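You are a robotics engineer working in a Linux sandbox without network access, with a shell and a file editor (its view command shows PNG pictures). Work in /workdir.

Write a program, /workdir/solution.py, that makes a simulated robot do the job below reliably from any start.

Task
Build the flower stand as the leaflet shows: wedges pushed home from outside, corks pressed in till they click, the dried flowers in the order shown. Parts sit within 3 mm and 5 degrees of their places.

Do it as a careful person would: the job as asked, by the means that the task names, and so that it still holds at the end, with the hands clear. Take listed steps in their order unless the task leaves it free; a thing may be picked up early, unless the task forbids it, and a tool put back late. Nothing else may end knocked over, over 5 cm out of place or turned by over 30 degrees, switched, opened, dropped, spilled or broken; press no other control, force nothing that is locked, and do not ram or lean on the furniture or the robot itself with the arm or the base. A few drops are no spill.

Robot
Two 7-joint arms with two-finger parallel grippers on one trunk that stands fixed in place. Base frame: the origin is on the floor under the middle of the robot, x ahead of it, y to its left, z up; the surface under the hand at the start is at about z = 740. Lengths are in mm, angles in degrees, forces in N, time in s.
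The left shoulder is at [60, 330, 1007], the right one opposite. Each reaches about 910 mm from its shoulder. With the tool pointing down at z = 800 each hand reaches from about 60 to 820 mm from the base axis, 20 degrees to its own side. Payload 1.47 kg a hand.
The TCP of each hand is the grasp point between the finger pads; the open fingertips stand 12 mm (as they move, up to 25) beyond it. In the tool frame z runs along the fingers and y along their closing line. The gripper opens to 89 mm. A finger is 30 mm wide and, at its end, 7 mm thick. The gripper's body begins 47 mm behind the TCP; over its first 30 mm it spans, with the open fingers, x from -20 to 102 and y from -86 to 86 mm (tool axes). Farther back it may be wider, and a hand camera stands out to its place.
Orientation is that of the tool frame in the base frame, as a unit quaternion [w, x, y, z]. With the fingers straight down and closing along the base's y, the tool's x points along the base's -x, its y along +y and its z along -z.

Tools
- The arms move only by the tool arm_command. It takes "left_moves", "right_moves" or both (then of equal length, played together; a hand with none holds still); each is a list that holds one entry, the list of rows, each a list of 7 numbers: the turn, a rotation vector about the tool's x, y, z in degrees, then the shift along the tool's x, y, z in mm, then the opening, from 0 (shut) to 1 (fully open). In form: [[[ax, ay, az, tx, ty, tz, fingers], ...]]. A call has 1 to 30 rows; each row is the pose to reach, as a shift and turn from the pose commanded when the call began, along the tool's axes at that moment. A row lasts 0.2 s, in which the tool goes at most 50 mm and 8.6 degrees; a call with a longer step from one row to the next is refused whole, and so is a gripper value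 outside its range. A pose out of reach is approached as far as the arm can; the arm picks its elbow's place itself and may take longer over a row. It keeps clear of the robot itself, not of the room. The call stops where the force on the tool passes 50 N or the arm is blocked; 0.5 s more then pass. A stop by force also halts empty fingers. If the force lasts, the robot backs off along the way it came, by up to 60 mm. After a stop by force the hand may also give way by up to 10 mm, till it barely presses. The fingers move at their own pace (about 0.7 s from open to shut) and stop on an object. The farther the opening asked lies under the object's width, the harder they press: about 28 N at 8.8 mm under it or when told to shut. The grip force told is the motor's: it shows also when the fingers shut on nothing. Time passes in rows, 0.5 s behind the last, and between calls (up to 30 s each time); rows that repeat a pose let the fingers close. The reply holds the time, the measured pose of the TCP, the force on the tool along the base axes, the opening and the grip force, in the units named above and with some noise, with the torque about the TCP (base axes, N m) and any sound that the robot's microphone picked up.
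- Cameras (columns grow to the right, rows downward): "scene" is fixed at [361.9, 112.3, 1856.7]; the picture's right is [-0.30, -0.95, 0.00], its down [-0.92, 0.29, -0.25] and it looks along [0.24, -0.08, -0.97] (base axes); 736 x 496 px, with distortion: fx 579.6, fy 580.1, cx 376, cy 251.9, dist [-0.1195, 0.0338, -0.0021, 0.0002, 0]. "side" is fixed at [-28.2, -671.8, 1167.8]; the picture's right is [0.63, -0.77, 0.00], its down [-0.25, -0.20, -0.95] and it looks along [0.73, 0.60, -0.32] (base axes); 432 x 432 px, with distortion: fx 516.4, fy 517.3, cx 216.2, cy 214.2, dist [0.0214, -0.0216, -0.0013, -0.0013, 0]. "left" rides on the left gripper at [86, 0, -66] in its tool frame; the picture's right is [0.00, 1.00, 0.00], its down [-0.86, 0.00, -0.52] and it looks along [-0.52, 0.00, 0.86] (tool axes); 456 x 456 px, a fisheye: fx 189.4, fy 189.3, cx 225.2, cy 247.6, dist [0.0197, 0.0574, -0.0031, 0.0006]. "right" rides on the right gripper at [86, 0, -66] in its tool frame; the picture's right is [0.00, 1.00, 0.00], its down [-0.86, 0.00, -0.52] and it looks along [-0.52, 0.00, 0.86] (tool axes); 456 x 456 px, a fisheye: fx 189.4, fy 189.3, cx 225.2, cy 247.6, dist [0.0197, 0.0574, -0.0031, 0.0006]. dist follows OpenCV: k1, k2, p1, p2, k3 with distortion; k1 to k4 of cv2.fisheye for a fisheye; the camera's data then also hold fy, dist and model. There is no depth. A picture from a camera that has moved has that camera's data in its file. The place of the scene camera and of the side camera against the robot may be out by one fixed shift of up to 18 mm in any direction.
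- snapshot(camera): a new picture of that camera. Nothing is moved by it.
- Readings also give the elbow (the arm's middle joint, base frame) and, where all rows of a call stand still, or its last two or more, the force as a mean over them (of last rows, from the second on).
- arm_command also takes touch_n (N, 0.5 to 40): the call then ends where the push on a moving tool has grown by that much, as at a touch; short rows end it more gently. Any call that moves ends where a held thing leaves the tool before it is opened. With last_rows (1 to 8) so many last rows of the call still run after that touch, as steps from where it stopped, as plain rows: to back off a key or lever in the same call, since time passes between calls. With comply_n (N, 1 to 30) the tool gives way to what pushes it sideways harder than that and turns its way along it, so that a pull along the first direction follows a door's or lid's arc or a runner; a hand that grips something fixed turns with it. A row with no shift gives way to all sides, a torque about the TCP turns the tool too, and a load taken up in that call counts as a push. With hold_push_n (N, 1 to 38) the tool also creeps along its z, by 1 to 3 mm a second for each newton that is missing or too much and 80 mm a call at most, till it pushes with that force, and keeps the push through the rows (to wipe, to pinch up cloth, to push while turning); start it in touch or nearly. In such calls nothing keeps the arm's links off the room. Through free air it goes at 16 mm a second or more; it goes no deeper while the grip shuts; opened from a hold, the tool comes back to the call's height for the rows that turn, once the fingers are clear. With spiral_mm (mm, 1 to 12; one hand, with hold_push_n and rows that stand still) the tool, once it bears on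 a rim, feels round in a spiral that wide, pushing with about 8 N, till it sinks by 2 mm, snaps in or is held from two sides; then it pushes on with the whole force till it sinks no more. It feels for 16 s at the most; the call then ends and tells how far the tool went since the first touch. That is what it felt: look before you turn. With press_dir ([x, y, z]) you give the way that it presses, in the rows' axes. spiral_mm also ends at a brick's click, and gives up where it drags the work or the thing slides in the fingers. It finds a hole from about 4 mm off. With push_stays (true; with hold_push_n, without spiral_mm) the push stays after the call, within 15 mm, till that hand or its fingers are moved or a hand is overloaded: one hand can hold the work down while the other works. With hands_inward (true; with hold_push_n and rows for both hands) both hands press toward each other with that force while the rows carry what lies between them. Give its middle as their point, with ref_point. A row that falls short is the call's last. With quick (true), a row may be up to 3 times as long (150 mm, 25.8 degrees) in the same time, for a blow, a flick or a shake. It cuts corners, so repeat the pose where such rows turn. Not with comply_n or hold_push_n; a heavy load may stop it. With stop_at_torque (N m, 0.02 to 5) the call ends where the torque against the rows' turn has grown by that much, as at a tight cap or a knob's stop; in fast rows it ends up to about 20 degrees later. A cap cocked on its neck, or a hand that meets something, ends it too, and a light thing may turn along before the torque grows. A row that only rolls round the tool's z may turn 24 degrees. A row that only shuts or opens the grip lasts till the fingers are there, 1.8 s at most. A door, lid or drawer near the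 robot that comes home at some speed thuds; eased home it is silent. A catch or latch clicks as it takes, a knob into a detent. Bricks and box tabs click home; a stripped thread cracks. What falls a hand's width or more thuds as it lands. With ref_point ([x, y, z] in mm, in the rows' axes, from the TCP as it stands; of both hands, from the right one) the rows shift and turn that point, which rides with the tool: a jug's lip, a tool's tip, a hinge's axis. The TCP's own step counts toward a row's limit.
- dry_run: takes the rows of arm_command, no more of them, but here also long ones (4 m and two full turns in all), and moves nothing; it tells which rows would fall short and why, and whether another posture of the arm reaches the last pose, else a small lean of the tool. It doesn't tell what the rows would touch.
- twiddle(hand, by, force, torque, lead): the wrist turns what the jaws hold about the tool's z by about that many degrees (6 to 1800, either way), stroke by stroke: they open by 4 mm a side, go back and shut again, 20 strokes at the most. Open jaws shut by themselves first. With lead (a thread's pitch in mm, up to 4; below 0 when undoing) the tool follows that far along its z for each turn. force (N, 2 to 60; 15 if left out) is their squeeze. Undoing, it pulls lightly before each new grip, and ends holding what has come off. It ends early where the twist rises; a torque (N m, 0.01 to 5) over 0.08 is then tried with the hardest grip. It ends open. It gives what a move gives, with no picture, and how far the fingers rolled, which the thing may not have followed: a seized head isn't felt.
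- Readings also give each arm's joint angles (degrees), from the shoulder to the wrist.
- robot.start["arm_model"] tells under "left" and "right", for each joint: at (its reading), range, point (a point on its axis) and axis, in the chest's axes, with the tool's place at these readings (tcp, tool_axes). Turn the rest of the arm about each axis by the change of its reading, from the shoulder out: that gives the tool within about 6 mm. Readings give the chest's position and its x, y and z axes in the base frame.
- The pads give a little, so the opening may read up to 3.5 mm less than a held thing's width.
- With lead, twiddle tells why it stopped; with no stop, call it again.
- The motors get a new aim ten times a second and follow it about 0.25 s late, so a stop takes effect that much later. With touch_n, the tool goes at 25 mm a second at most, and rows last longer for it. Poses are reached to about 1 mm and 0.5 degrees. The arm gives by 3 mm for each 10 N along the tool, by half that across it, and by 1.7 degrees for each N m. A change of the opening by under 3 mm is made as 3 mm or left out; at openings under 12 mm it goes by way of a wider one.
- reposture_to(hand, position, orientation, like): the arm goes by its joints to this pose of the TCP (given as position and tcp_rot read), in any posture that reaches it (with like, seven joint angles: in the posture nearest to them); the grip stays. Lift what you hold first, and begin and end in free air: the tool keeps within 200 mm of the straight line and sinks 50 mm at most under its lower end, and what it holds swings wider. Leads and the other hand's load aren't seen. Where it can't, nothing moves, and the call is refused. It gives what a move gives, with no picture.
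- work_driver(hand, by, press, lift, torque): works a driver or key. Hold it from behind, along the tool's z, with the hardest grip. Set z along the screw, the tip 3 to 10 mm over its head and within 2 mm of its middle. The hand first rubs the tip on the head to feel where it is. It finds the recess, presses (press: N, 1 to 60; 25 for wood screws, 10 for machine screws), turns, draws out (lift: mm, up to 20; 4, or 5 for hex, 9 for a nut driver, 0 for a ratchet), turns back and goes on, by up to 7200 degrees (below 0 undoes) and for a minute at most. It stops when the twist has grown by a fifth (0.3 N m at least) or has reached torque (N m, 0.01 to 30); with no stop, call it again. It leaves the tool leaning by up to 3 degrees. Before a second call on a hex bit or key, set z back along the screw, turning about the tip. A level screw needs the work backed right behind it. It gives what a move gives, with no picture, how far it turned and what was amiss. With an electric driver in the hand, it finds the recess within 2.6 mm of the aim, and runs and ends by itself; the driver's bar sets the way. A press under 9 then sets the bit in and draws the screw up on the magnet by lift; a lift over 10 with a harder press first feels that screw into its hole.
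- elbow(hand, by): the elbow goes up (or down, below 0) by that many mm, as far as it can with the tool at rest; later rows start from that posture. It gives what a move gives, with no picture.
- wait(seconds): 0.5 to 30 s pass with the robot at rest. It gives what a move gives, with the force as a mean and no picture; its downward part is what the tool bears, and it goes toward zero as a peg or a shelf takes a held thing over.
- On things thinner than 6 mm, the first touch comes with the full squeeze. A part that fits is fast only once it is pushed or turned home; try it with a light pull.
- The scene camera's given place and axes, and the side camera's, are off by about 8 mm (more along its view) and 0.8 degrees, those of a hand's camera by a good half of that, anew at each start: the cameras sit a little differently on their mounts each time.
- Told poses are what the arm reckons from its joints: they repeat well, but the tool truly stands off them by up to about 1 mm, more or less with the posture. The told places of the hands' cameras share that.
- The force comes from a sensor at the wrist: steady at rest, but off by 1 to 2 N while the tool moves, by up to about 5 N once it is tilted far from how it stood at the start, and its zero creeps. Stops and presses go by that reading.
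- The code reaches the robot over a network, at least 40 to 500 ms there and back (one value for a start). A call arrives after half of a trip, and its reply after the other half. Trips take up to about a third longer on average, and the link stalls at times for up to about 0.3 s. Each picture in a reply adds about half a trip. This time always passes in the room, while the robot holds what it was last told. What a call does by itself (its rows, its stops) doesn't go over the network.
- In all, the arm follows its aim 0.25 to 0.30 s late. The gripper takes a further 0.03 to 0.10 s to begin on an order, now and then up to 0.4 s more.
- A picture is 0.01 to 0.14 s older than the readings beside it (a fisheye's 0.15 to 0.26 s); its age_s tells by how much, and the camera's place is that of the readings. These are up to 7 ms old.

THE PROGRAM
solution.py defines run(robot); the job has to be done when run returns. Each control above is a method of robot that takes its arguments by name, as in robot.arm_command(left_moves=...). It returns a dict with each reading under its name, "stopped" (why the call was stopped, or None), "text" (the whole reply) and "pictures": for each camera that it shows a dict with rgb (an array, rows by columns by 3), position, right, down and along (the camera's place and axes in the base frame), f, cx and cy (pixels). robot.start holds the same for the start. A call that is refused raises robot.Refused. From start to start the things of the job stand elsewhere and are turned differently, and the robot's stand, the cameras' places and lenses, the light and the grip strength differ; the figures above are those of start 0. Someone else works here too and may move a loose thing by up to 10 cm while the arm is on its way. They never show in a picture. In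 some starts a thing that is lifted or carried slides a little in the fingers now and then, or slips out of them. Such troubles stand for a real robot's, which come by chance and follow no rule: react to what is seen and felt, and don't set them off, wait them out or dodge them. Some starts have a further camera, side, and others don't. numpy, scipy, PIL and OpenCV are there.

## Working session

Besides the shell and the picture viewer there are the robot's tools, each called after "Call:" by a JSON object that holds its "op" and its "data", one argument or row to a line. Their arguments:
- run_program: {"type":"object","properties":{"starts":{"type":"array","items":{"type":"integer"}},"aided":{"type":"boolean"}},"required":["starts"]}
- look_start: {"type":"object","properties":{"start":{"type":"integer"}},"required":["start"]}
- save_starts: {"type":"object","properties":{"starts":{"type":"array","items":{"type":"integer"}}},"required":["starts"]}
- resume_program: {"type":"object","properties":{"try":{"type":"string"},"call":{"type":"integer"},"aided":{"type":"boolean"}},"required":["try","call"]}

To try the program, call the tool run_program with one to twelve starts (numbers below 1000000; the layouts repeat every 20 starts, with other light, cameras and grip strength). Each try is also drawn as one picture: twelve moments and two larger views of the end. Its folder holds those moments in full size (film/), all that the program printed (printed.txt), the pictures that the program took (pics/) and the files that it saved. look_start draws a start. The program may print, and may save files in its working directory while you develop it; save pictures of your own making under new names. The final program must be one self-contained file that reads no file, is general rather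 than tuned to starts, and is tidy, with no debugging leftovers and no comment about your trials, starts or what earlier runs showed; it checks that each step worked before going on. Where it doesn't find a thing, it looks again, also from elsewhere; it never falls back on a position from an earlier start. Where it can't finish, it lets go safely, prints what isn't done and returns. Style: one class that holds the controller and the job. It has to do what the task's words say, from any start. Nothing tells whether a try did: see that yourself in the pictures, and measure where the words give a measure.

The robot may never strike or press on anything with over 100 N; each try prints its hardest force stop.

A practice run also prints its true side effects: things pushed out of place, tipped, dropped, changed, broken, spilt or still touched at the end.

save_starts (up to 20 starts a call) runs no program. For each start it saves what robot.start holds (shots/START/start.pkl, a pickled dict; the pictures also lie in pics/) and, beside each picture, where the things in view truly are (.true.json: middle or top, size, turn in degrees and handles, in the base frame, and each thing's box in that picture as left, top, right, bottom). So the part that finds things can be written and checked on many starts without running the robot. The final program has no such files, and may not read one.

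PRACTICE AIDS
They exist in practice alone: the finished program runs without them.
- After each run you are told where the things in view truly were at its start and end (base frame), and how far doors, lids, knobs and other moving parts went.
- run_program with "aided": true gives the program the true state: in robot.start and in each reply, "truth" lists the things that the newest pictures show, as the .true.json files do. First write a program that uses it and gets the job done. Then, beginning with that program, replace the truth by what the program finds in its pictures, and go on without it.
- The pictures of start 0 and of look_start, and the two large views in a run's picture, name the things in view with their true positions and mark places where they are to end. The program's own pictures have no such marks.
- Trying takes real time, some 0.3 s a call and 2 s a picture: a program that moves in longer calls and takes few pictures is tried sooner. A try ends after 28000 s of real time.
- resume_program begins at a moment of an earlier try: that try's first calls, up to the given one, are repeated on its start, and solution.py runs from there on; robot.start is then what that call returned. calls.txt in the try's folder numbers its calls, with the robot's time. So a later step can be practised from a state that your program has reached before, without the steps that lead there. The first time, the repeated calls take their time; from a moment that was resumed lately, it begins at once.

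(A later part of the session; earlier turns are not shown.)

```bash
cd /workdir; cat src/32_move.py src/50_world.py src/52_track.py
```

```text
    # ------------------------------------------------------------ moving

    def tool(self, hand):
        axes = Rotation.from_quat(np.roll(self.state[hand + '_tcp_rot'], -1)).as_matrix()
        return pose(self.state[hand + '_position'], axes)

    def joints(self, hand):
        return np.array(self.state[hand + '_joint angles'])

    def width(self, hand):
        return self.state[hand + '_grip_width']

    def force(self, hand):
        return np.array(self.state[hand + '_wrist_force'])

    def command(self, control, **arguments):
        """Makes a call that moves the robot, and follows what the hand holds."""
        self.state = control(**arguments)
        self.after_call(control, arguments)  #DBG
        self.clicked |= any(sound in str(self.state.get('heard')) for sound in ('snap', 'click'))
        if self.load:
            hand, thing = self.load.hand, self.load.thing
            thing.pose = self.tool(hand) @ inverse(self.load.grasp.pose)
            if self.width(hand) < 1.4:
                self.load = None
                self.lose(thing)
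                raise RuntimeError(f'the {thing.kind} slipped out of the fingers')
            if self.width(hand) < self.load.grasp.least - 1:
                self.load.grasp.least, self.load.handicap = 0, 60
                raise RuntimeError(f'the {thing.kind} has turned in the fingers')

    def go(self, hand, *goals, pace=44.0, **options):
        """Moves the tool straight from goal to goal, by so many mm a row; returns how far it ends from the last."""
        steps, last = [], self.tool(hand)
        for goal in goals:
            count = int(max(apart(last, goal) / pace, norm(turn_between(last, goal)) / 7.8)) + 1
            steps, last = steps + [blend(last, goal, (k + 1) / count) for k in range(count)], goal
        steps += [last] * (len(steps) > 1 and not options)
        for some in np.array_split(steps, (len(steps) + 25) // 26):
            start = self.tool(hand)
            rows = [[*turn_between(start, step), *(inverse(start) @ step)[:3, 3], self.openings[hand] / WIDEST]
                    for step in some]
            self.command(self.robot.arm_command, **{hand + '_moves': [np.round(rows, 3).tolist()]}, **options)
            if self.state['stopped'] or apart(self.tool(hand), some[-1]) > 5:
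                break
        return apart(self.tool(hand), last)

    def grip(self, hand, opening):
        self.openings[hand] = opening
        self.go(hand, self.tool(hand))

    def feel(self, hand, force, *goals):
        """Goes slowly from goal to goal till the tool meets something; returns how far it ends from the last."""
        return self.go(hand, *goals, pace=5, touch_n=force)

    def push_down(self, hand, force, aside=np.zeros(3), **options):
        tool = self.tool(hand)
        self.go(hand, *[moved(tool, aside * share) for share in (0.4, 0.8, 1, 1)], hold_push_n=force,
                press_dir=(-tool[2, :3]).round(4).tolist(), **options)

    def ground(self):
        """A height map of the table, the leaflet and the arms' mounts, with room for whatever stands beside the kit."""
        x, y = (np.arange(size) + corner for size, corner in zip(MAP_SIZE, MAP_CORNER))
        leaflet = max(self.edge, 400) + EDGE_TO_LEAFLET
        slope = TABLE + 1.7 * (x - leaflet)
        ahead = np.select([x < 175, x < self.edge - 3, x < leaflet + 35], [TABLE, 0, TABLE], slope)
        beside = np.select([y < min(self.breadth, default=-500) - 100, y > max([395, *self.breadth]) + 200],
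                           [TABLE + 60, 2000], 0)
        heights = np.maximum(ahead[:, None].astype(np.float32), beside.astype(np.float32))
        for hand in HANDS:
            cv2.circle(heights, (self.shoulder(hand)[:2] - MAP_CORNER)[::-1].astype(int).tolist(), 115, 1090, -1)
        return heights.ravel()

    def relief(self, things):
        """Height maps of the ground and these things; each has them wider by a further margin."""
        heights = self.ground()
        for thing in things:
            points = carry(thing.pose, thing.shape.cloud).astype(np.float32)
            np.maximum.at(heights, cells(points), points[:, 2])
        maps = [cv2.morphologyEx(heights.reshape(MAP_SIZE), cv2.MORPH_CLOSE, np.ones((3, 3)))]
        for size in (3, 5, 7, 13):
            maps.append(cv2.dilate(maps[-1], cv2.getStructuringElement(cv2.MORPH_ELLIPSE, (size, size))))
        return maps

    @staticmethod
    def headroom(heights, poses, cloud):
        """For each pose, how far the cloud stays above the height map."""
        points = carry_all(np.asarray(poses, np.float32), cloud)
        return (points[..., 2] - heights.ravel()[cells(points)]).min(1)

    def arm_room(self, heights, hand, joints):
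        """For each posture, how far the wrist and the forearm stay above the height map."""
        elbows, wrists = self.forward(hand, joints)[3][:, [3, 5], None].transpose(1, 0, 2, 3)
        points = np.concatenate([wrists + share * (elbows - wrists) + ARM_GIRTH
                                 for share in (0, 0.15, 0.3, 0.5, 0.75, 1)], 1)
        return (points[..., 2] - heights.ravel()[cells(points)]).min(1)

    def bulk(self, hand):
        """Points on the gripper and on what it holds, in the tool's frame."""
        loaded = self.load and self.load.hand == hand
        widths = round(self.width(hand)), round(self.width(hand) if loaded else self.openings[hand])
        cloud = gripper_cloud(max(widths), min(widths))
        if loaded:
            cloud = np.r_[cloud, carry(inverse(self.load.grasp.pose), self.load.thing.shape.cloud[::5])]
        return cloud.astype(np.float32)

    def obstacles(self):
        return self.known(self.load.thing) if self.load else self.known()

    def safe_height(self):
        """The height to keep above while things stand in unknown places."""
        heights = [thing.shape.corners[:, 2].max() + 25 for thing in self.things if thing.pose is None]
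        return TABLE + max(heights, default=0)

    def nearness(self, hand, joints):
        """For each posture of this arm, how far it is from the other arm."""
        bones = []
        for side, angles in ((hand, joints), (other_hand(hand), self.joints(other_hand(hand))[None])):
            frame, tcp, _, points = self.forward(side, angles)
            camera = tcp + frame @ (95, 0, -60)
            chain = np.stack([points[:, 3], points[:, 5], tcp - 200 * frame[..., 2], tcp, camera], 1)
            bones.append(np.concatenate([chain[:, 1:] + share * (chain[:, :-1] - chain[:, 1:])
                                         for share in (0, 0.33, 0.67)], 1))
        return norm(bones[0][:, :, None] - bones[1][0]).min((1, 2))

    def ascent(self, hand, start, joints):
        """Poses and postures straight above this one; higher up they draw in where the arm is too short."""
        inward = unit((self.shoulder(hand) - start[:3, 3]) * (1, 1, 0))
        poses, postures, pulls = [start], [joints], np.array([0, 8, 16, 28])
        for step in range(12):
            options = [moved(poses[-1], 25 * Z + pull * inward) for pull in pulls]
            found, strain = self.postures(hand, options, postures[-1])
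            best = np.argmin(strain + (0.1 if step > 1 else 2) * pulls)
            if np.isinf(strain[best]) or poses[-1][2, 3] > 1150:
                break
            poses, postures = poses + [options[best]], postures + [found[best]]
        return np.array(poses), np.array(postures)

    def route(self, hand, goal, by_rows):
        """The way to a pose: up, across as low as is clear, and down; by rows if no joint has to swing far."""
        (joints,), (strain,) = self.postures(hand, [goal])
        if np.isinf(strain):
            raise RuntimeError('a pose is out of reach')
        ups, leaving = self.ascent(hand, self.tool(hand), self.joints(hand))
        downs, coming = self.ascent(hand, goal, joints)
        heights, cloud, routes = self.relief(self.obstacles())[-1], self.bulk(hand), []
        lowest = [carry_all(poses, cloud)[..., 2].min(1) for poses in (ups, downs)]
        for level in self.safe_height() + np.arange(0, 400, 15):
            up, down = (min(np.searchsorted(low, level), len(low) - 1) for low in lowest)
            postures, change = np.linspace(leaving[up], coming[down], 41), np.abs(coming[down] - leaving[up])
            across = self.tool_poses(hand, postures)
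            across[:, :3, 3] += np.linspace((ups[up] - across[0])[:3, 3], (downs[down] - across[-1])[:3, 3], 41)
            room = min(self.headroom(heights, across, cloud).min(), self.arm_room(heights, hand, postures).min() + 10)
            plain = by_rows and postures[:, 5].min() > 15 and change[2] < 25 and change[4] < 70 and abs(joints[6]) < 160
            routes.append(Record(room=room, plain=plain, up=ups[:up + 1], across=across, down=downs[down::-1],
                                 postures=np.r_[postures, coming[:down]]))
            if room > 15:
                break
        return max(routes, key=lambda route: route.room)

    def follow(self, hand, *goals):
        """Goes by rows through free air; returns whether the hand got there, and backs off if it met something."""
        if not goals or self.go(hand, *goals) < 4:
            return True
        if 'force' in (self.state['stopped'] or '') or norm(self.force(hand)) > 8:
            self.go(hand, moved(self.tool(hand), 40 * Z), pace=15)
            raise RuntimeError('the hand met something on its way')
        return False

    def swing(self, hand, poses, postures):
        """Goes through these poses by the joints, in pieces that are nearly straight; by rows where that is refused."""
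        points = poses[:, :3, 3]
        stray = norm(points - np.linspace(points[0], points[-1], len(points))).max()
        marks = np.linspace(0, len(poses) - 1, 2 + int(np.sqrt(stray / 35))).astype(int)
        for first, last in zip(marks, marks[1:]):
            try:
                self.command(self.robot.reposture_to, hand=hand, position=points[last].tolist(),
                             orientation=np.roll(Rotation.from_matrix(poses[last, :3, :3]).as_quat(), 1).tolist(),
                             like=postures[last].tolist())
            except self.robot.Refused:
                self.log('REFUSED', hand, points[first].round(), points[last].round(), self.joints(hand).round(), postures[last].round(), len(marks) - 1)  #DBG
                self.follow(hand, *thin_out(poses[first:last + 1]))
            if apart(self.tool(hand), poses[last]) > 15:
                break

    def travel(self, hand, goal, by_rows=True):
        """Takes the hand to a pose in free air."""
        route = self.route(hand, goal, by_rows)
        if goal is not AT_EASE[hand]:
            if route.room < 0:
                self.rest(hand)
                raise RuntimeError('there is no clear way')
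            if self.nearness(hand, route.postures).min() < ARMS_APART:
                self.rest(other_hand(hand))
        up, across, down = map(thin_out, (route.up, route.across, route.down))
        if route.plain:
            if not self.follow(hand, *up, route.up[-1], *across, route.down[0], *down, goal):
                self.travel(hand, goal, False)
            return
        self.follow(hand, *up or route.up)
        self.swing(hand, route.across, route.postures)
        if apart(self.tool(hand), route.down[0]) > 5 or not self.follow(hand, *down):
            raise RuntimeError('the hand did not get there')

    def rest(self, hand):
        if apart(self.tool(hand), AT_EASE[hand]) > 20:
            self.travel(hand, AT_EASE[hand])

    # ------------------------------------------------------------ keeping track of where things are

    def known(self, *left_out):
        return [thing for thing in self.things if thing.pose is not None and not among(thing, left_out)]

    def of_kind(self, kind):
        return [thing for thing in self.things if thing.kind == kind]

    def stand(self):
        """The plinth and all that has been put on it."""
        return [self.plinth, *[thing for thing in self.things if thing.seat is not None]]

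    def search_points(self, kind, around, reach):
        """A grid of the points within reach of a place that a thing of that kind might fill."""
        model = SHAPES[kind]
        heights = {round(level + z - carry(rest, model.corners)[:, 2].min()) for rest in model.rests
                   for level in model.levels[:2] for z in [carry(rest, model.middle)[2]]}
        if kind in ('post', 'tube'):
            heights |= {25, 80}
        if reach < 400 and kind not in FLAT_THINGS:
            heights |= {30, 45, 60, 80, 100, 120, 135}
        step = np.clip(model.span / 6, 4, 12)
        points = np.stack(np.meshgrid(self.edge + np.arange(10, 480, step), np.arange(-700, 600, step),
                                      TABLE + np.array(sorted(heights))), -1).reshape(-1, 3)
        return points[norm(points[:, :2] - around[:2]) < reach].astype(np.float32)

    def find_lost(self, views, around, reach, kinds=KIT):
        """Searches the views, within reach of a place, for the things whose whereabouts are unknown."""
        for view in views:
            self.cover(view, self.known())
        for kind in dict.fromkeys(kinds):
            lost = [thing for thing in self.of_kind(kind) if thing.pose is None]
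            found = self.as_laid_out(kind, views) if lost and kind in LAID_OUT else []
            if lost and not found:
                found = self.search(kind, len(lost), views, self.known(), self.search_points(kind, around, reach))
            for thing, match in zip(lost, found):
                thing.pose, thing.level = match.pose, match.level

    def as_laid_out(self, kind, views):
        """The thing in its place on the tray, if the views show it there."""
        holder, places = LAID_OUT[kind]
        holder, fits = self.of_kind(holder)[0], []
        for place in places * (holder.pose is not None):
            thing = Record(kind=kind, shape=SHAPES[kind], pose=holder.pose @ place, level=kind not in FLOWERS)
            if thing.level:
                free, stages = freedom([thing], thing.pose, (1, 0.6, 0.1), (0.1, 0.05, 0.5)), STAGES[2:]
            else:
                free, stages = freedom([thing], thing.pose @ shift(z=25), 0.3, (2, 2, 0.1)), STAGES
            fits.append(self.rate(thing, self.best_views(views, self.middle(thing), 5), free, stages, self.known()))
            self.log('laid out', kind, 'fill %.2f edges %.2f' % (thing.fill, thing.edges))  #DBG
        found = sorted([thing for thing in fits if thing.edges > 0.22 and (thing.fill > 0.2 or kind == 'sign')],
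                       key=lambda thing: -thing.score)[:1]
        for view in views:
            self.cover(view, found, afresh=False)
        return found

    def sight_fingers(self, hand, views):
        """Shifts a camera on its mount till the open fingers lie where its pictures show them."""
        black = 1 - 2 * np.minimum(np.max([view.shades[..., 0] for view in views], 0), 1)
        fingers, nothing = Record(pose=pose(), shape=OPEN_FINGERS), Record(pose=shift(z=-1000), shape=OPEN_FINGERS)
        fits = [(0.3, self.mounts[hand])]
        for aside in (0, -10, 10):
            view = Record(pose=moved(self.mounts[hand], aside * Y), lens=views[0].lens, rgb=views[0].rgb,
                          colours={'black': black}, gripper=nothing)
            samples = self.fit([fingers], [view], [freedom([view], None, 6, 0.01)], OUTLINE_STAGES)
            fits.append((self.agreement(samples, [fingers]), view.pose))
        mount = max(fits, key=lambda fit: fit[0])[1]
        self.log('fingers', hand, np.round([fit[0] for fit in fits], 2), (inverse(self.mounts[hand]) @ mount)[:3, 3].round(1))  #DBG
        for view in views:
            view.pose = view.pose @ inverse(self.mounts[hand]) @ mount
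        self.mounts[hand] = mount

    def calibrate(self, views):
        """Finds the large things and, by them and the fingers, how the cameras truly sit on the hands."""
        own = {hand: [view for view in views if view.hand == hand] for hand in HANDS}
        for hand in HANDS:
            self.sight_fingers(hand, own[hand])
        self.find_edge(views)
        for hand in HANDS:
            self.balance_white(hand, own[hand])
        for self.sure, kinds, stages in ((0.0, LARGE_THINGS[:2], [(reach, True) for reach in (12, 10, 8, 6, 4, 3)]),
                                         (0.4, LARGE_THINGS, [(reach, False) for reach in (5, 4, 3, 2, 2, 1.5)])):
            for thing in self.things:
                thing.pose = None
            self.find_lost(views, np.zeros(3), np.inf, kinds)
            mounts = [freedom(own[hand], None, 0.5, 0.7) for hand in HANDS]
            shakes = [freedom([view], None, 0.3, 0.08) for view in views]
            places = [freedom([thing], thing.pose, (8, 8, 0.05), (0.02, 0.02, 3)) for thing in self.known()]
            self.fit(self.known(), views, mounts + shakes + places, stages)
            for hand, mount in zip(HANDS, mounts):
                self.mounts[hand] = self.mounts[hand] @ mount.motion
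                self.sight_fingers(hand, own[hand])
            self.find_edge(views)

    def lose(self, thing):
        thing.last, thing.was = self.middle(thing), thing.pose
        thing.pose, thing.seat, thing.clear = None, None, False

    def look(self, hand):
        picture = self.robot.snapshot(camera=hand)['pictures'][hand]
        return self.take_view(hand, picture)

    def look_from(self, hand, tool):
        self.travel(hand, tool)
        return self.look(hand)

    def survey(self):
        """Looks over the whole table with both hands for all that is lost, each time from other places."""
        if self.surveys == 6:
            self.setbacks = np.inf
            raise RuntimeError(', '.join(thing.kind for thing in self.things if thing.pose is None) + ' not found')
        self.surveys += 1
        views = [self.take_view(hand, picture) for hand, picture in self.state.get('pictures', {}).items()
                 if hand in HANDS]
        for hand, side in zip(HANDS, (1, -1)):
            self.openings[hand] = WIDEST
            scatter = (self.surveys > 1) * self.random.uniform(-50, 50, SURVEY_ROUND.shape) * (1, 1, 0)
            for offset in SURVEY_ROUND * (1, side, 1) + scatter:
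                tool = tool_pose(SURVEYED[hand] + offset, heading(-offset), 6) @ shift(-86, 0, 66)
                if self.postures(hand, [tool])[1][0] < np.inf:
                    views.append(self.look_from(hand, tool))
        self.keep('survey', views)  #DBG
        if self.plinth.pose is None and not self.stand()[1:]:
            self.calibrate(views)
        self.recheck(views)
        self.find_lost(views, np.zeros(3), np.inf)
        for thing in self.things:
            if thing.pose is None and 'tray' in thing.kind:
                thing.pose = thing.was
        self.breadth += [y for thing in self.known() for y in carry(thing.pose, thing.shape.corners)[:, 1]]
        self.note_seats()
        self.report('survey', self.things)  #DBG

    def recheck(self, views):
        """Loses those things that the views show not to be where they were."""
        for thing in self.obstacles():
            if not among(thing, self.stand()) and self.fill(thing, views) < -0.2:
                self.log('gone', thing.kind, self.fill(thing, views))  #DBG
                self.lose(thing)

    def inspect(self, sought):
        """Looks closely, from three sides, at the place where a thing was lost, for it and for others lost near by."""
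        place, sought.last = sought.last, None
        place[2] = min(place[2], max(TABLE, self.relief(self.obstacles())[-1].ravel()[cells(place)]) + 30)
        hand, tools = self.vantages(HANDS, place, 3)
        views = [self.look_from(hand, tool) for tool in tools]
        self.keep('inspect', views, place=place)  #DBG
        self.recheck(views)
        lost = [thing for thing in self.things if thing.pose is None]
        near = [thing for thing in lost
                if thing is sought or thing.last is not None and norm((thing.last - place)[:2]) < 140]
        self.find_lost(views, place, 140, [thing.kind for thing in near])
        for thing in lost:
            thing.clear = thing.pose is not None and norm(self.middle(thing) - place) < 60
            if thing.pose is not None or thing.last is not None and norm((thing.last - place)[:2]) < 60:
                thing.last = None
        self.note_seats()
        self.report('inspect', lost)  #DBG

    def confirm(self, thing, view):
        """Fits a thing anew just before it is taken, and makes sure that it still is where it was."""
        before, others = thing.pose, self.known(thing)
        if thing.level:
            free = freedom([thing], pose(self.middle(thing)), (2.5, 2.5, 0.3), (0.03, 0.03, 3))
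        elif thing.kind in FLOWERS:
            free = freedom([thing], thing.pose @ shift(z=25), 0.7, (1, 1, 0.1))
        else:
            free = freedom([thing], pose(self.middle(thing)), 1, 1)
        self.keep('confirm', [view], thing=thing)  #DBG
        samples = self.fit([thing], [view], [free], STAGES if thing.shape.colour != 'slate' else FINE_STAGES, others)
        thing.edges, thing.fill = self.agreement(samples, [thing]), self.fill(thing, [view])
        self.log('confirm', thing.kind, 'edges %.2f fill %.2f moved %.1f' % (thing.edges, thing.fill, apart(before, thing.pose)))  #DBG
        self.report('confirm', [thing])  #DBG
        faint = thing.clear or thing.kind == 'tube'
        doubtful = thing.edges < (0.35 if not faint else 0.3 if thing.fill < -0.1 else 0.18)
        if doubtful or norm(carry(before, thing.shape.middle) - self.middle(thing)) > 4:
            self.lose(thing)
            self.recheck([view])
            raise RuntimeError(f'the {thing.kind} is not where it was')

    # ------------------------------------------------------------ keeping track of the stand

    def nominal(self, kind, seat, short=0.0):
        """The pose of a part in its seat, or so far short of it, by the plinth alone."""
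        return self.plinth.pose @ STEPS[kind].seats[seat] @ pose(short * unit(STEPS[kind].entry))

    def holder(self, kind, seat):
        """The part of the stand that takes a part in this seat."""
        return min([thing for thing in self.stand() if thing.kind == STEPS[kind].into] or [self.plinth],
                   key=lambda thing: apart(thing.pose, self.nominal(kind, seat)))

    def seat_pose(self, kind, seat, short=0.0):
        """The pose of a part in its seat, or so far short of it, by the part that takes it."""
        holder = self.holder(kind, seat)
        off = pose() if holder is self.plinth else holder.pose @ inverse(self.nominal(holder.kind, holder.seat))
        return off @ self.nominal(kind, seat, short)

    def free_seats(self, kind):
        taken = [thing.seat for thing in self.of_kind(kind)]
        return [seat for seat in range(len(STEPS[kind].seats)) if seat not in taken]

    def note_seats(self):
        """Counts those things to the stand that were found in a seat."""
        for thing in self.obstacles():
            if thing.kind in STEPS and thing.seat is None and self.plinth.pose is not None:
                for seat in self.free_seats(thing.kind):
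                    off = inverse(self.nominal(thing.kind, seat)) @ thing.pose
                    slack = 9 if thing.kind in ('wedge', 'tube', *FLOWERS) else 4.5
                    if norm(carry(off, thing.shape.middle) - thing.shape.middle) < slack and off[2, 2] > 0.99:
                        thing.seat, thing.pose = seat, self.nominal(thing.kind, seat)
                        if thing.kind == 'wedge':
                            thing.short, thing.home = max(0, off[0, 3]), thing.home and off[0, 3] < 2

    def fit_stand(self, place, views, stages, taken=None):
        """Fits the stand to the views from this pose of the plinth, and with it the load if it is taken so."""
        parts, before = self.stand(), [thing.pose for thing in self.things]
        self.plinth.pose = pose((*place[:2, 3], TABLE)) @ turn(Z, heading(place[:, 0]))
        for thing in parts[1:]:
            thing.pose = self.nominal(thing.kind, thing.seat, thing.short)
        freedoms = [freedom(parts, self.plinth.pose, (4, 4, 0.5), (0.15, 0.15, 3))]
        freedoms += [freedom([thing], thing.pose, *STEPS[thing.kind].slack) for thing in parts[1:]]
        freedoms += [freedom([view], None, 0.7, 0.15) for view in views[1:]]
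        if taken is not None:
            thing, tool = self.load.thing, self.tool(self.load.hand)
            thing.pose, parts = tool @ inverse(taken), parts + [thing]
            freedoms.append(freedom([thing], tool @ shift(z=15), (0.6, 0.4, 0.6), (0.3, 0.5, 0.3)))
        samples = self.fit(parts, views, freedoms, stages, self.known(*parts))
        result = Record(score=self.agreement(samples, parts), parts=parts, poses=[thing.pose for thing in parts],
                        edges=[self.agreement(samples, [thing]) for thing in parts], taken=taken,
                        seen=[sum(edges.trust.sum() for edges in samples if edges.thing is thing) for thing in parts])
        for thing, old in zip(self.things, before):
            thing.pose = old
        return result

    def search_stand(self, views):
        """The pose of the plinth, some way from where it was, in which the whole stand best matches the views."""
        parts, poses = self.stand()[:7], self.plinth.pose[None]
        for view in views:
            self.cover(view, [])
        for size, count in ((70, 1500), (25, 100), (10, 50), (4, 50)):
            steps = size * self.random.normal(size=(count * len(poses), 3))
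            poses = np.repeat(poses, count, 0) @ motions(steps * (1, 1, 0), steps * (0, 0, 0.4))
            gains = sum(self.silhouette(thing.shape, poses @ inverse(self.plinth.pose) @ thing.pose, views, 2)[0]
                        for thing in parts)
            poses = poses[np.argsort(-gains)[:6]]
        return poses[0]

    def slid_grasp(self, views, stages):
        """How the load sits in the hand if it is free to have slid and swung between the fingers."""
        thing, tool = Record(**vars(self.load.thing)), self.tool(self.load.hand)
        free = freedom([thing], tool @ shift(z=15), (4, 0.4, 4), (0.4, 8, 0.4))
        self.fit([thing], views, [free], stages, self.obstacles())
        return inverse(thing.pose) @ tool

    def sight(self, views, *guesses):
        """Finds the stand, and what a hand holds, precisely; returns whether enough of the stand was in view."""
        self.keep('sight', views, guesses=guesses)  #DBG
        start, taken = self.plinth.pose, self.load.taken if self.load else None
        fits = [self.fit_stand(place, views, FINE_STAGES, taken) for place in (start, *guesses)]
        if self.load and sum(fits[0].seen[:-1]) < 60:
            self.log('sight skipped', round(sum(fits[0].seen[:-1])))  #DBG
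            return False
        for searching in (False, True):
            best = max(fits, key=lambda fit: fit.score)
            if not searching or best.score < 0.4:
                place = self.fit_stand(self.search_stand(views) if searching else start, views, WIDE_STAGES).poses[0]
                fits.append(self.fit_stand(place, views, FINE_STAGES, taken))
                fits[-1].score -= 0.01 + 5 / (sum(fits[-1].seen) + 5)
        best = max(fits, key=lambda fit: fit.score)
        if self.load and self.load.thing.kind not in FLOWERS:
            slid = max((self.fit_stand(best.poses[0], views, FINE_STAGES, self.slid_grasp(views, stages))
                        for stages in (WIDE_STAGES, SHADE_STAGES)), key=lambda fit: fit.edges[-1])
            self.log('slid', '%.2f %.2f' % (best.edges[-1], slid.edges[-1]), (slid.poses[-1] - best.poses[-1])[:3, 3].round(1), turn_between(best.poses[-1], slid.poses[-1]).round(1))  #DBG
            plain = slid.seen[-1] > (50 if self.load.thing.kind == 'post' else 15)
            if plain and slid.edges[-1] > best.edges[-1] + (0.1 if self.load.missed else 0.2):
                best = slid
        self.log('sight', ' '.join('%.2f' % fit.score for fit in fits), 'SLID' * (best.taken is not taken), 'moved %.1f' % apart(start, best.poses[0]), ' '.join('%s %.2f/%d' % (thing.kind[:4], e, n) for thing, e, n in zip(best.parts, best.edges, best.seen)))  #DBG
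        if best.score < 0.25:
            raise RuntimeError('the stand is not to be made out')
        for thing, place, edges, seen in zip(best.parts, best.poses, best.edges, best.seen):
            thing.pose, thing.edges, thing.seen = place, edges, seen
        if self.load:
            self.load.grasp.pose, self.load.taken = inverse(best.poses[-1]) @ self.tool(self.load.hand), best.taken
        self.report('sight', [best.parts[0], best.parts[-1]])  #DBG
        return True

    def is_missing(self, thing, views, closely):
        """Whether the views speak against a part being in its seat; glass is too faint there to tell."""
        fill = self.fill(thing, views)
        if thing.kind == 'tube' or not closely:
            return thing.kind != 'tube' and fill < -0.45 and thing.edges < 0.2
        return (thing.edges < 0.3 and fill < -0.1 or thing.edges < 0.47 and fill < -0.45
                or thing.kind == 'post' and thing.edges < 0.18 and thing.seen > 25)

    def check_seated(self, things, views):
        """Makes sure that these parts are to be seen in their seats."""
        self.sight(views)
        self.log('check', ' '.join('%s %.2f/%.2f' % (thing.kind[:4], thing.edges, self.fill(thing, views)) for thing in things))  #DBG
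        missing = [thing for thing in things if self.is_missing(thing, views, len(things) == 1)]
        for thing in missing:
            self.lose(thing)
        if missing:
            raise RuntimeError(f'the {missing[0].kind} is not in its seat')
```

```bash
cd /workdir; cat src/55_plan.py src/91_dbgrun.py src/80_dbg.py
```

```text
    # ------------------------------------------------------------ planning

    def shoulder(self, hand):
        return self.arms[hand].points[0]

    def reach_costs(self, hand, tools, heights, *ways):
        """The strain of each tool pose and of the poses on the ways from it; infinite where the arm can't do them."""
        costs = np.full(len(tools), np.inf)
        near = np.flatnonzero(norm(tools[:, :3, 3] - 170 * tools[:, :3, 2] - self.shoulder(hand)) < 735)
        if len(near):
            joints, strain = self.postures(hand, tools[near])
            strain += 0.004 * np.abs(joints - self.joints(hand)).sum(1)
            costs[near] = np.where(self.arm_room(heights, hand, joints) > 8, strain, np.inf)
            for way in ways:
                fine = costs[near] < np.inf
                near, joints = near[fine], joints[fine]
                if len(near):
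                    farther, strain = self.postures(hand, way[near], joints)
                    costs[near] += np.where(self.arm_room(heights, hand, farther) > 8, 0.3 * strain, np.inf)
        return costs

    def hold_costs(self, places, options, maps, away, seated=False):
        """What it costs to hold a thing, by place, hand, grasp and symmetry; places holds the symmetries of each.

        The hand has to come and go both along its own axis and by the shift away, which is in the thing's frame at
        a seat and else in the base frame.
        """
        shorts = [pose(unit(away) * (grasp.short or 0) * seated) for grasp in options]
        tools = places[:, None] @ np.array([short @ grasp.pose for short, grasp in zip(shorts, options)])[:, None]
        lifted = tools.copy()
        lifted[..., :3, 3] += places[:, None, :, :3, :3] @ away if seated else away
        lean, roll = np.degrees(np.arccos(np.clip(-tools[..., 2, 2], -1, 1))), np.degrees(np.abs(tools[..., 2, 1]))
        room = np.full(lean.shape, np.inf)
        for k, grasp in enumerate(options):
            cloud = gripper_cloud(grasp.opening, grasp.width, STAND_OFF)
            left = (lean[:, k] < 93) & (roll[:, k] < 25) & (grasp.short is not None or not seated)
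            for heights, cost in zip(maps, (13, 8, 3, 1, 0)):
                for poses in (tools, lifted)[:1 + away[:2].any()]:
                    if left.any():
                        left[left] = self.headroom(heights, poses[:, k][left], cloud) > 0.8
                room[:, k][left] = cost * (0.4 if seated else 1) + grasp.cost / 2
        costs, clear = np.full((2, *room.shape), np.inf), room < np.inf
        tools, lifted = tools[clear], lifted[clear]
        for cost, hand in zip(costs, HANDS):
            cost[clear] = self.reach_costs(hand, tools, maps[-1], lifted, tools @ shift(z=-STAND_OFF))
        noise = self.random.exponential(0.01 + min(self.setbacks, 3), (2, 1, *room.shape[1:]))
        return np.moveaxis(costs + room + (lean / 70) ** 2 + (roll / 7) ** 2 + noise, 0, 1)

    def best_hold(self, places, options, maps):
        """The hand, the grasp and the one of the places that suit best."""
        costs = self.hold_costs(places[None], options, maps, 30 * Z)[0]
        if costs.min() == np.inf:
            raise RuntimeError('no hand gets at it')
        hand, grasp, place = np.unravel_index(costs.argmin(), costs.shape)
        return HANDS[hand], options[grasp], place

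    def free_table(self, things, lowest=TABLE):
        """A flat map of how far each point is from these things, the leaflet, and ground under the lowest height."""
        heights = self.relief(things)[0]
        free = ((lowest <= heights) & (heights <= TABLE)).astype(np.uint8)
        return cv2.distanceTransform(free, cv2.DIST_L2, 5).ravel()

    def parking_places(self, thing, count):
        """Random poses in which the thing may be put down on the bare table, many of them at its front edge."""
        model, random, ways = thing.shape, self.random, STEPS[thing.kind].parked
        if thing.pose[2, 2] < 0.9 and not self.load or self.giving_up:
            ways = [*ways, pose(axes=thing.pose[:3, :3])]
        spots = random.uniform((self.edge + 50, -450, 0), (790, 450, 0), (30 * count, 3))
        if thing.kind in ('wedge', 'sign'):
            spots[::2, 0] = self.edge + random.uniform(30, 44, 15 * count)
        places = motions(spots, np.outer(random.uniform(0, 360, len(spots)), Z))
        places = places @ random.choice(ways, len(spots)) @ pose(-model.middle)
        points = carry_all(places, np.r_[model.corners, random.choice(model.cloud, 50)])
        places[:, 2, 3] += TABLE - points[:, :len(model.corners), 2].min(1)
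        room = np.minimum(self.free_table(self.known(thing))[cells(points)], 520 - np.abs(points[..., 1]))
        return places[room.min(1) > 20][:count]

    @staticmethod
    def variants(thing):
        """The poses in which the thing looks as it does now; the first of a round thing has its y level."""
        spin = heading(thing.pose[2]) if len(thing.shape.symmetries) > 2 else 0
        return thing.pose @ turn(Z, spin) @ thing.shape.symmetries

    def plan(self, thing, parks=0, more=()):
        """The first move on the cheapest way of a thing to a seat, over so many places on the table if that helps.

        It tells the hand and the grasp, which may be one of those more, the thing's pose as it is to be taken, and
        where it goes: to a seat, turned by a symmetry, if its turn has come, or else to a place on the table.
        """
        model, maps, seats = thing.shape, self.relief(self.known(thing)), self.free_seats(thing.kind)
        usual, poses = len(GRASPS[thing.kind]), self.variants(thing)
        options = GRASPS[thing.kind] + ([self.load.grasp] if self.load else list(more))
        if self.load:
            source = np.full((2, len(options), 1), np.inf)
            source[HANDS.index(self.load.hand), -1] = 0
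        else:
            source = self.hold_costs(poses[None], options, maps, 60 * Z)[0]
            source[..., 1:] += DETOUR / 2 * (thing.kind == 'sign')
        goals = np.array([self.seat_pose(thing.kind, seat) @ model.symmetries for seat in seats])
        seating = self.hold_costs(goals, options, maps, STEPS[thing.kind].entry, True)
        due = thing.kind == self.open_step()[0] and not self.giving_up
        totals = [np.where(due, seating + source.min(2)[..., None] + (self.load.handicap if self.load else 0), np.inf)]
        if parks and source.min() < np.inf:
            places = self.parking_places(thing, parks)[:, None] @ model.symmetries[::1 + len(poses) // 12]
            parking = self.hold_costs(places, options, maps, 60 * Z)
            own = parking[:, :, :usual].min(3).reshape(len(places), -1)
            if thing.kind in FLOWERS:
                parking = self.hold_costs(shift(z=8) @ places, options, maps, 60 * Z)
            onward = DETOUR + (own + seating[:, :, :usual].min((0, 3)).ravel()).min(1)
            onward = np.minimum(onward, DETOUR + (own + (own + onward[:, None]).min(0)).min(1))
            onward = onward if due and not more else np.minimum(onward, 60)
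            totals.append(parking + source.min(2)[..., None] + onward[:, None, None, None])
        total = min(totals, key=np.min)
        place, hand, grasp, symmetry = np.unravel_index(total.argmin(), total.shape)
        move = Record(cost=total.min(), thing=thing, hand=HANDS[hand], grasp=options[grasp], seat=None,
                      pose=poses[source[hand, grasp].argmin()])
        if total is totals[0]:
            move.seat, move.symmetry = seats[place], model.symmetries[symmetry]
        else:
            move.place = places[place, symmetry]
        return move

    def loose_grasps(self, thing):
        """Random grasps from above that get some hold of the thing as it lies: enough to take it to a freer place."""
        random, count = self.random, 9000 // min(len(thing.shape.symmetries), 8)
        points = carry(thing.pose, random.permutation(thing.shape.cloud)[:600])
        lines = [heading(axis) for other in (thing, *self.of_kind('parts tray')) if other.pose is not None
                 for axis in other.pose[:3, :3].T if abs(axis[2]) < 0.6]
        yaws = random.choice(lines, count) + 7.5 * random.integers(48, size=count) * (random.random(count) < 0.8)
        leans = random.choice((0, 0, 6, 12, 20, 30, 45), count) * random.choice((-1, 1), count)
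        tips = (motions(random.choice(points, count), np.outer(yaws + 90 * random.integers(4, size=count), Z))
                @ motions(random.uniform((-14, 0, -10), (14, 0, -2), (count, 3)), np.outer(180 - leans, Y)))
        tips[:, 2, 3] = np.maximum(tips[:, 2, 3], max(TABLE, points[:, 2].min()) + 1.3 + 16 * np.abs(tips[:, 2, 0]))
        found = []
        for tip in tips:
            local = (points - tip[:3, 3]) @ tip[:3, :3]
            between = local[(np.abs(local[:, 0]) < 17) & (local[:, 2] < 0.5)]
            if len(between) < 10 or local[:, 2].min() < -42:
                continue
            ends = between[:, 1].min(), between[:, 1].max()
            on_pads = between[(np.abs(between[:, 0]) < 11) & (between[:, 2] < -2.5)]
            patches = [on_pads[np.abs(on_pads[:, 1] - end) < 0.6] for end in ends]
            if all(map(len, patches)):
                a, b = (patch.mean(0) for patch in patches)
                width, askew = 2 * round((ends[1] - ends[0]) / 2), norm((a - b) * (1, 0, 1)) / norm(a - b)
                lever = norm(carry(tip, (a + b) / 2) - self.middle(thing))
                if 4 < width < 70 and askew < 0.5:
                    grip = inverse(self.variants(thing)[0]) @ tip @ shift(0, sum(ends) / 2, -fingertip(width))
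                    found.append(Record(pose=grip, width=width, least=2, opening=width + 8, short=None,
                                        cost=8 * askew + (lever / 25) ** 2 - 14 / max(a[2], b[2])))
        return found

    def way_out(self, thing, *waiting):
        """A move that takes the thing out of a tight spot, or one that first takes away what is in the way of that."""
        near = [(norm((self.middle(other) - self.middle(thing))[:2]), other)
                for other in self.known(thing, *waiting, *self.stand()) if other.kind in STEPS]
        near = [other for distance, other in sorted(near, key=lambda pair: pair[0]) if distance < 220]
        options, costs = GRASPS[thing.kind] + ([] if thing.kind in FLOWERS else self.loose_grasps(thing)), []
        for count in range(len(near) + 1):
            maps = self.relief(self.known(thing, *near[:count]))
            costs.append(self.hold_costs(self.variants(thing)[None], options, maps, 60 * Z).min((0, 1, 3)))
            if costs[-1].min() < 9:
                break
        count = np.argmin(np.min(costs, 1) + 4 * np.sqrt(np.arange(len(costs))))
        self.log('way out', thing.kind, len(options), np.min(costs, 1).round(1), [other.kind for other in near[:count]])  #DBG
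        if count:
            return self.way_out(near[count - 1], thing, *waiting)
        return self.plan(thing, 150, [options[k] for k in np.argsort(costs[0])[:12]])

    def vantages(self, hands, point, count, leans=(0, 25), backs=(55, 80, 115, 160, 210)):
        """A hand and poses of its tool from which it sees the point closely and from different sides."""
        rows = np.array([(yaw, lean, back) for yaw in range(0, 360, 20) for lean in leans for back in backs])
        tools = np.array([tool_pose(point, yaw, lean) @ shift(-20, 0, -back) for yaw, lean, back in rows])
        rays = carry_all(tools, np.array([[86, 0, -66]]))[:, 0] - point
        heights, cloud = self.relief(self.obstacles())[-1], gripper_cloud(WIDEST, 0)
        clear = self.headroom(np.maximum(heights, self.safe_height() - 20), tools, cloud) > 20
        hidden = self.depth(point, unit(rays), self.obstacles(), 2.0) < norm(rays)
        choices = []
        for hand in hands:
            costs = rows[:, 2] / 25 + 6 * hidden + self.reach_costs(hand, tools, heights)
            costs = np.where(clear, costs + self.random.random(len(rows)), np.inf)
            joints = self.postures(hand, tools)[0]
            chosen, total = [], 0
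            for _ in range(count):
                chosen, total = chosen + [costs.argmin()], total + costs.min()
                costs = costs + 25 * np.maximum(0, unit(rays) @ unit(rays[chosen[-1]]) - 0.6)
            chosen.sort(key=lambda k: joints[k, 6] * -np.sign(self.joints(hand)[6]))
            choices.append((total, hand, tools[chosen]))
        total, hand, tools = min(choices, key=lambda choice: choice[0])
        if total == np.inf:
            raise RuntimeError('no camera gets a view')
        self.openings[hand] = WIDEST
        return hand, tools

    def site_costs(self, sites, free):
        """How unhandy it is to build with the plinth at each of the poses."""
        parts, rails = (min(HANDS, key=lambda hand: norm(self.shoulder(hand) - self.middle(self.of_kind(kind)[0])))
                        if self.of_kind(kind)[0].pose is not None else side
                        for kind, side in (('parts tray', 'right'), ('dark rail', 'left')))
        row = carry_all(sites, np.array([(x, ROW_Y, 0) for x in (-135, 0, 135)]))
        reaches = np.c_[norm((row - self.shoulder(parts))[..., :2]) - 640,
                        norm((row[:, 1] - self.shoulder(rails))[:, :2]) - 650]
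        facing = dot(sites[:, :2, 1], unit((row[:, 1] - self.shoulder(parts) * (1, 0.5, 0))[:, :2]))
        tall = self.free_table([thing for thing in self.known(*self.stand()) if thing.kind in FLOWERS], 0)
        return (((np.maximum(reaches, 0) / 30) ** 2).sum(1) + 8 * (1 - facing)
                + (np.maximum(0, 130 - tall[cells(row)].min(1)) / 30) ** 2
                + np.maximum(0, 30 - free[cells(carry_all(sites, self.plinth.shape.corners))].min(1)) / 12)

    def drag_ways(self):
        """Clear ways on which the plinth can slide to a handier place, the best first."""
        shares, start = np.linspace(0, 1, 19)[:, None], self.plinth.pose
        free, outline = self.free_table(self.known(*self.stand())), surface([block(244, 100, 0, 0)], 12)
        outline = outline[(np.abs(outline[:, :2]) > (121, 49)).any(1)].astype(np.float32)
        begin = np.array([*start[:2, 3], heading(start[:, 0])])
        ends = self.random.uniform((self.edge + 60, -220, begin[2] - 215), (720, 220, begin[2] + 215), (20000, 3))
        costs = self.site_costs(self.planar(ends), free) + np.abs(ends - begin) @ (0.002, 0.002, 0.003)
        fits = free[cells(carry_all(self.planar(ends), outline))].min(1) > 10
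        useful = np.flatnonzero(fits & (costs < self.site_costs(start[None], free)[0] - 1))
        ends = np.repeat(ends[useful[np.argsort(costs[useful])][:1500]], 4, 0)
        bends = self.random.normal(size=ends.shape) * (35, 35, 20) * (np.arange(len(ends)) % 4)[:, None]
        ways = (1 - shares) * begin + shares * ends[:, None] + 2 * shares * (1 - shares) * bends[:, None]
        ways = self.planar(ways.reshape(-1, 3)).reshape(-1, len(shares), 4, 4)
        room = np.reshape([free[cells(carry_all(way, outline))].min(1) for way in ways.astype(np.float32)],
                          (-1, len(shares)))
        return ways[(room >= np.minimum(8, room[:, :1] - 0.5 + 40 * shares.T)).all(1)]

    def plan_drag(self, post):
        """A hand, its grasp of the post and the plinth's way to a handier place; None if there is none."""
        ways, heights = self.drag_ways(), self.relief(self.known(*self.stand()))[-1]
        grips = STEPS['post'].seats[post.seat] @ np.array([grasp.pose for grasp in DRAGS])
        clouds = [gripper_cloud(grasp.opening, grasp.width, STAND_OFF) for grasp in DRAGS]
        for way in ways[np.unique(np.geomspace(1, len(ways), 25).astype(int)) - 1] if len(ways) else []:
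            tools, choices = way[::3] @ grips[:, None], []
            for hand in HANDS:
                joints, strain = self.postures(hand, tools.reshape(-1, 4, 4))
                leaps = np.abs(np.diff(joints.reshape(len(DRAGS), -1, 7), axis=1)).max((1, 2))
                strain = np.where(leaps < 80, strain.reshape(len(DRAGS), -1).max(1), np.inf)
                choices += [(cost, hand, grasp) for cost, grasp, poses, cloud in zip(strain, DRAGS, tools, clouds)
                            if cost < 10 and self.headroom(heights, poses, cloud).min() > 5]
            if choices:
                return *min(choices, key=lambda choice: choice[0])[1:], way
        return None

    @staticmethod
    def planar(rows):
        """Poses on the table from rows of x, y and yaw."""
        return motions(np.c_[rows[:, :2], np.full(len(rows), TABLE)], np.outer(rows[:, 2], Z))


LIMIT = 1750


def run(robot):
    import traceback, time
    builder = StandBuilder(robot)
    step = builder.next_step
    def limited():
        if builder.state['time'] > LIMIT or builder.setbacks > 10:
            builder.setbacks = np.inf
            raise RuntimeError('debug time limit')
        return step()
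    builder.next_step = limited
    try:
        builder.build()
    except Exception:
        builder.log(traceback.format_exc())
        print('CRASH', traceback.format_exc()[-300:])
    builder.log('END cpu %.0f' % time.process_time())
    print('t', builder.state['time'], 'setbacks', open('log.txt').read().count('SETBACK'))

    def log(self, *words):
        if not hasattr(self, 'file'):
            self.file = open('log.txt', 'w')
        print('%6.1f' % self.state['time'], *words, file=self.file, flush=True)

    def after_call(self, control, arguments):
        s = self.state
        self.calls = getattr(self, 'calls', 0) + 1
        hand = arguments.get('hand') or [k for k in arguments if k.endswith('_moves')][0][:-6]
        rows = arguments.get(hand + '_moves', [[]])[0]
        extra = {k: v for k, v in arguments.items() if k in ('touch_n', 'hold_push_n', 'spiral_mm')}
        tool = self.tool(hand)
        self.log('   #%d' % self.calls, hand[0], 'rows%d' % len(rows) if rows else 'repost', *['%s=%s' % kv for kv in extra.items()], np.round(tool[:3, 3], 1), 'lean %.0f' % np.degrees(np.arccos(np.clip(-tool[2, 2], -1, 1))), 'J', np.round(self.joints(hand)).astype(int), 'F', s[hand + '_wrist_force'], 'T', s.get(hand + '_wrist_torque'), 'w', self.width(hand), (s['stopped'] or '')[:110], s.get('heard') or '')

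    def look(self, hand):
        reply = self.robot.snapshot(camera=hand)
        self.calls = getattr(self, 'calls', 0) + 1
        view = self.take_view(hand, reply['pictures'][hand])
        view.call, view.width = self.calls, self.width(hand)
        tr = reply.get('truth') or []
        tr = tr['things'] if isinstance(tr, dict) and 'things' in tr else tr
        if isinstance(tr, dict):
            tr = [t for v in tr.values() for t in (v['things'] if isinstance(v, dict) else v)]
        view.truth = tr
        self.log('   #%d' % self.calls, 'look', hand)
        return view

    def keep(self, tag, views, **more):
        import pickle
        if not hasattr(self, 'kept'):
            self.kept, self.count = open('kept.pkl', 'wb'), 0
        self.count += 1
        self.truth = [t for view in views for t in getattr(view, 'truth', [])]
        strip = lambda t: {k: v for k, v in vars(t).items() if k != 'shape'}
        index = lambda thing: [thing is t for t in self.things].index(True)
        if 'thing' in more:
            more['thing'] = index(more['thing'])
        pickle.dump(dict(tag=tag, n=self.count, more=more, things=[strip(t) for t in self.things], edge=self.edge, breadth=self.breadth, mounts=self.mounts, whites=self.whites,
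                         state={k: v for k, v in self.state.items() if k not in ('pictures', 'truth')}, openings=self.openings,
                         load=self.load and dict(thing=index(self.load.thing), hand=self.load.hand, taken=self.load.taken, grasp=vars(self.load.grasp), handicap=self.load.handicap, missed=self.load.missed),
                         views=[dict(hand=v.hand, call=getattr(v, 'call', 0), tool=v.gripper.pose, width=getattr(v, 'width', 89), truth=getattr(v, 'truth', []),
                                     lens={k: x for k, x in v.lens.items() if k != 'rgb'}) for v in views]), self.kept)
        self.kept.flush()
        self.log('  keep', self.count, tag)

    def report(self, tag, things):
        names = {'plinth': 'stand plinth', 'post': 'stepped post', 'tube': 'glass tube', 'sign': 'slate sign', **{f: f + ' stem' for f in FLOWERS}}
        words = []
        for thing in things:
            if thing.pose is None:
                words.append(thing.kind + ' LOST')
                continue
            corners = thing.shape.corners
            centre, tilt = carry(thing.pose, (corners.min(0) + corners.max(0)) / 2), np.degrees(np.arccos(np.clip(thing.pose[2, 2], -1, 1)))
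            word = '%s (%.1f %.1f %.1f) y%.0f t%.0f%s' % (thing.kind, *centre, heading(thing.pose[:, 0]), tilt, 'L' if thing.level else '')
            true = [t for t in self.truth if t['name'] == names.get(thing.kind, thing.kind)]
            if true:
                t = min(true, key=lambda t: norm(centre - t['centre']))
                n = 360 / len(thing.shape.symmetries)
                word += ' ERR[%.1f %.1f %.1f y%.0f t%.0f]' % (*(centre - t['centre']), (heading(thing.pose[:, 0]) - t['yaw'] + n / 2) % n - n / 2 if n > 20 and tilt < 45 else 0, tilt - t['tilt'])
            words.append(word)
        self.log(' ', tag, ' | '.join(words))
```

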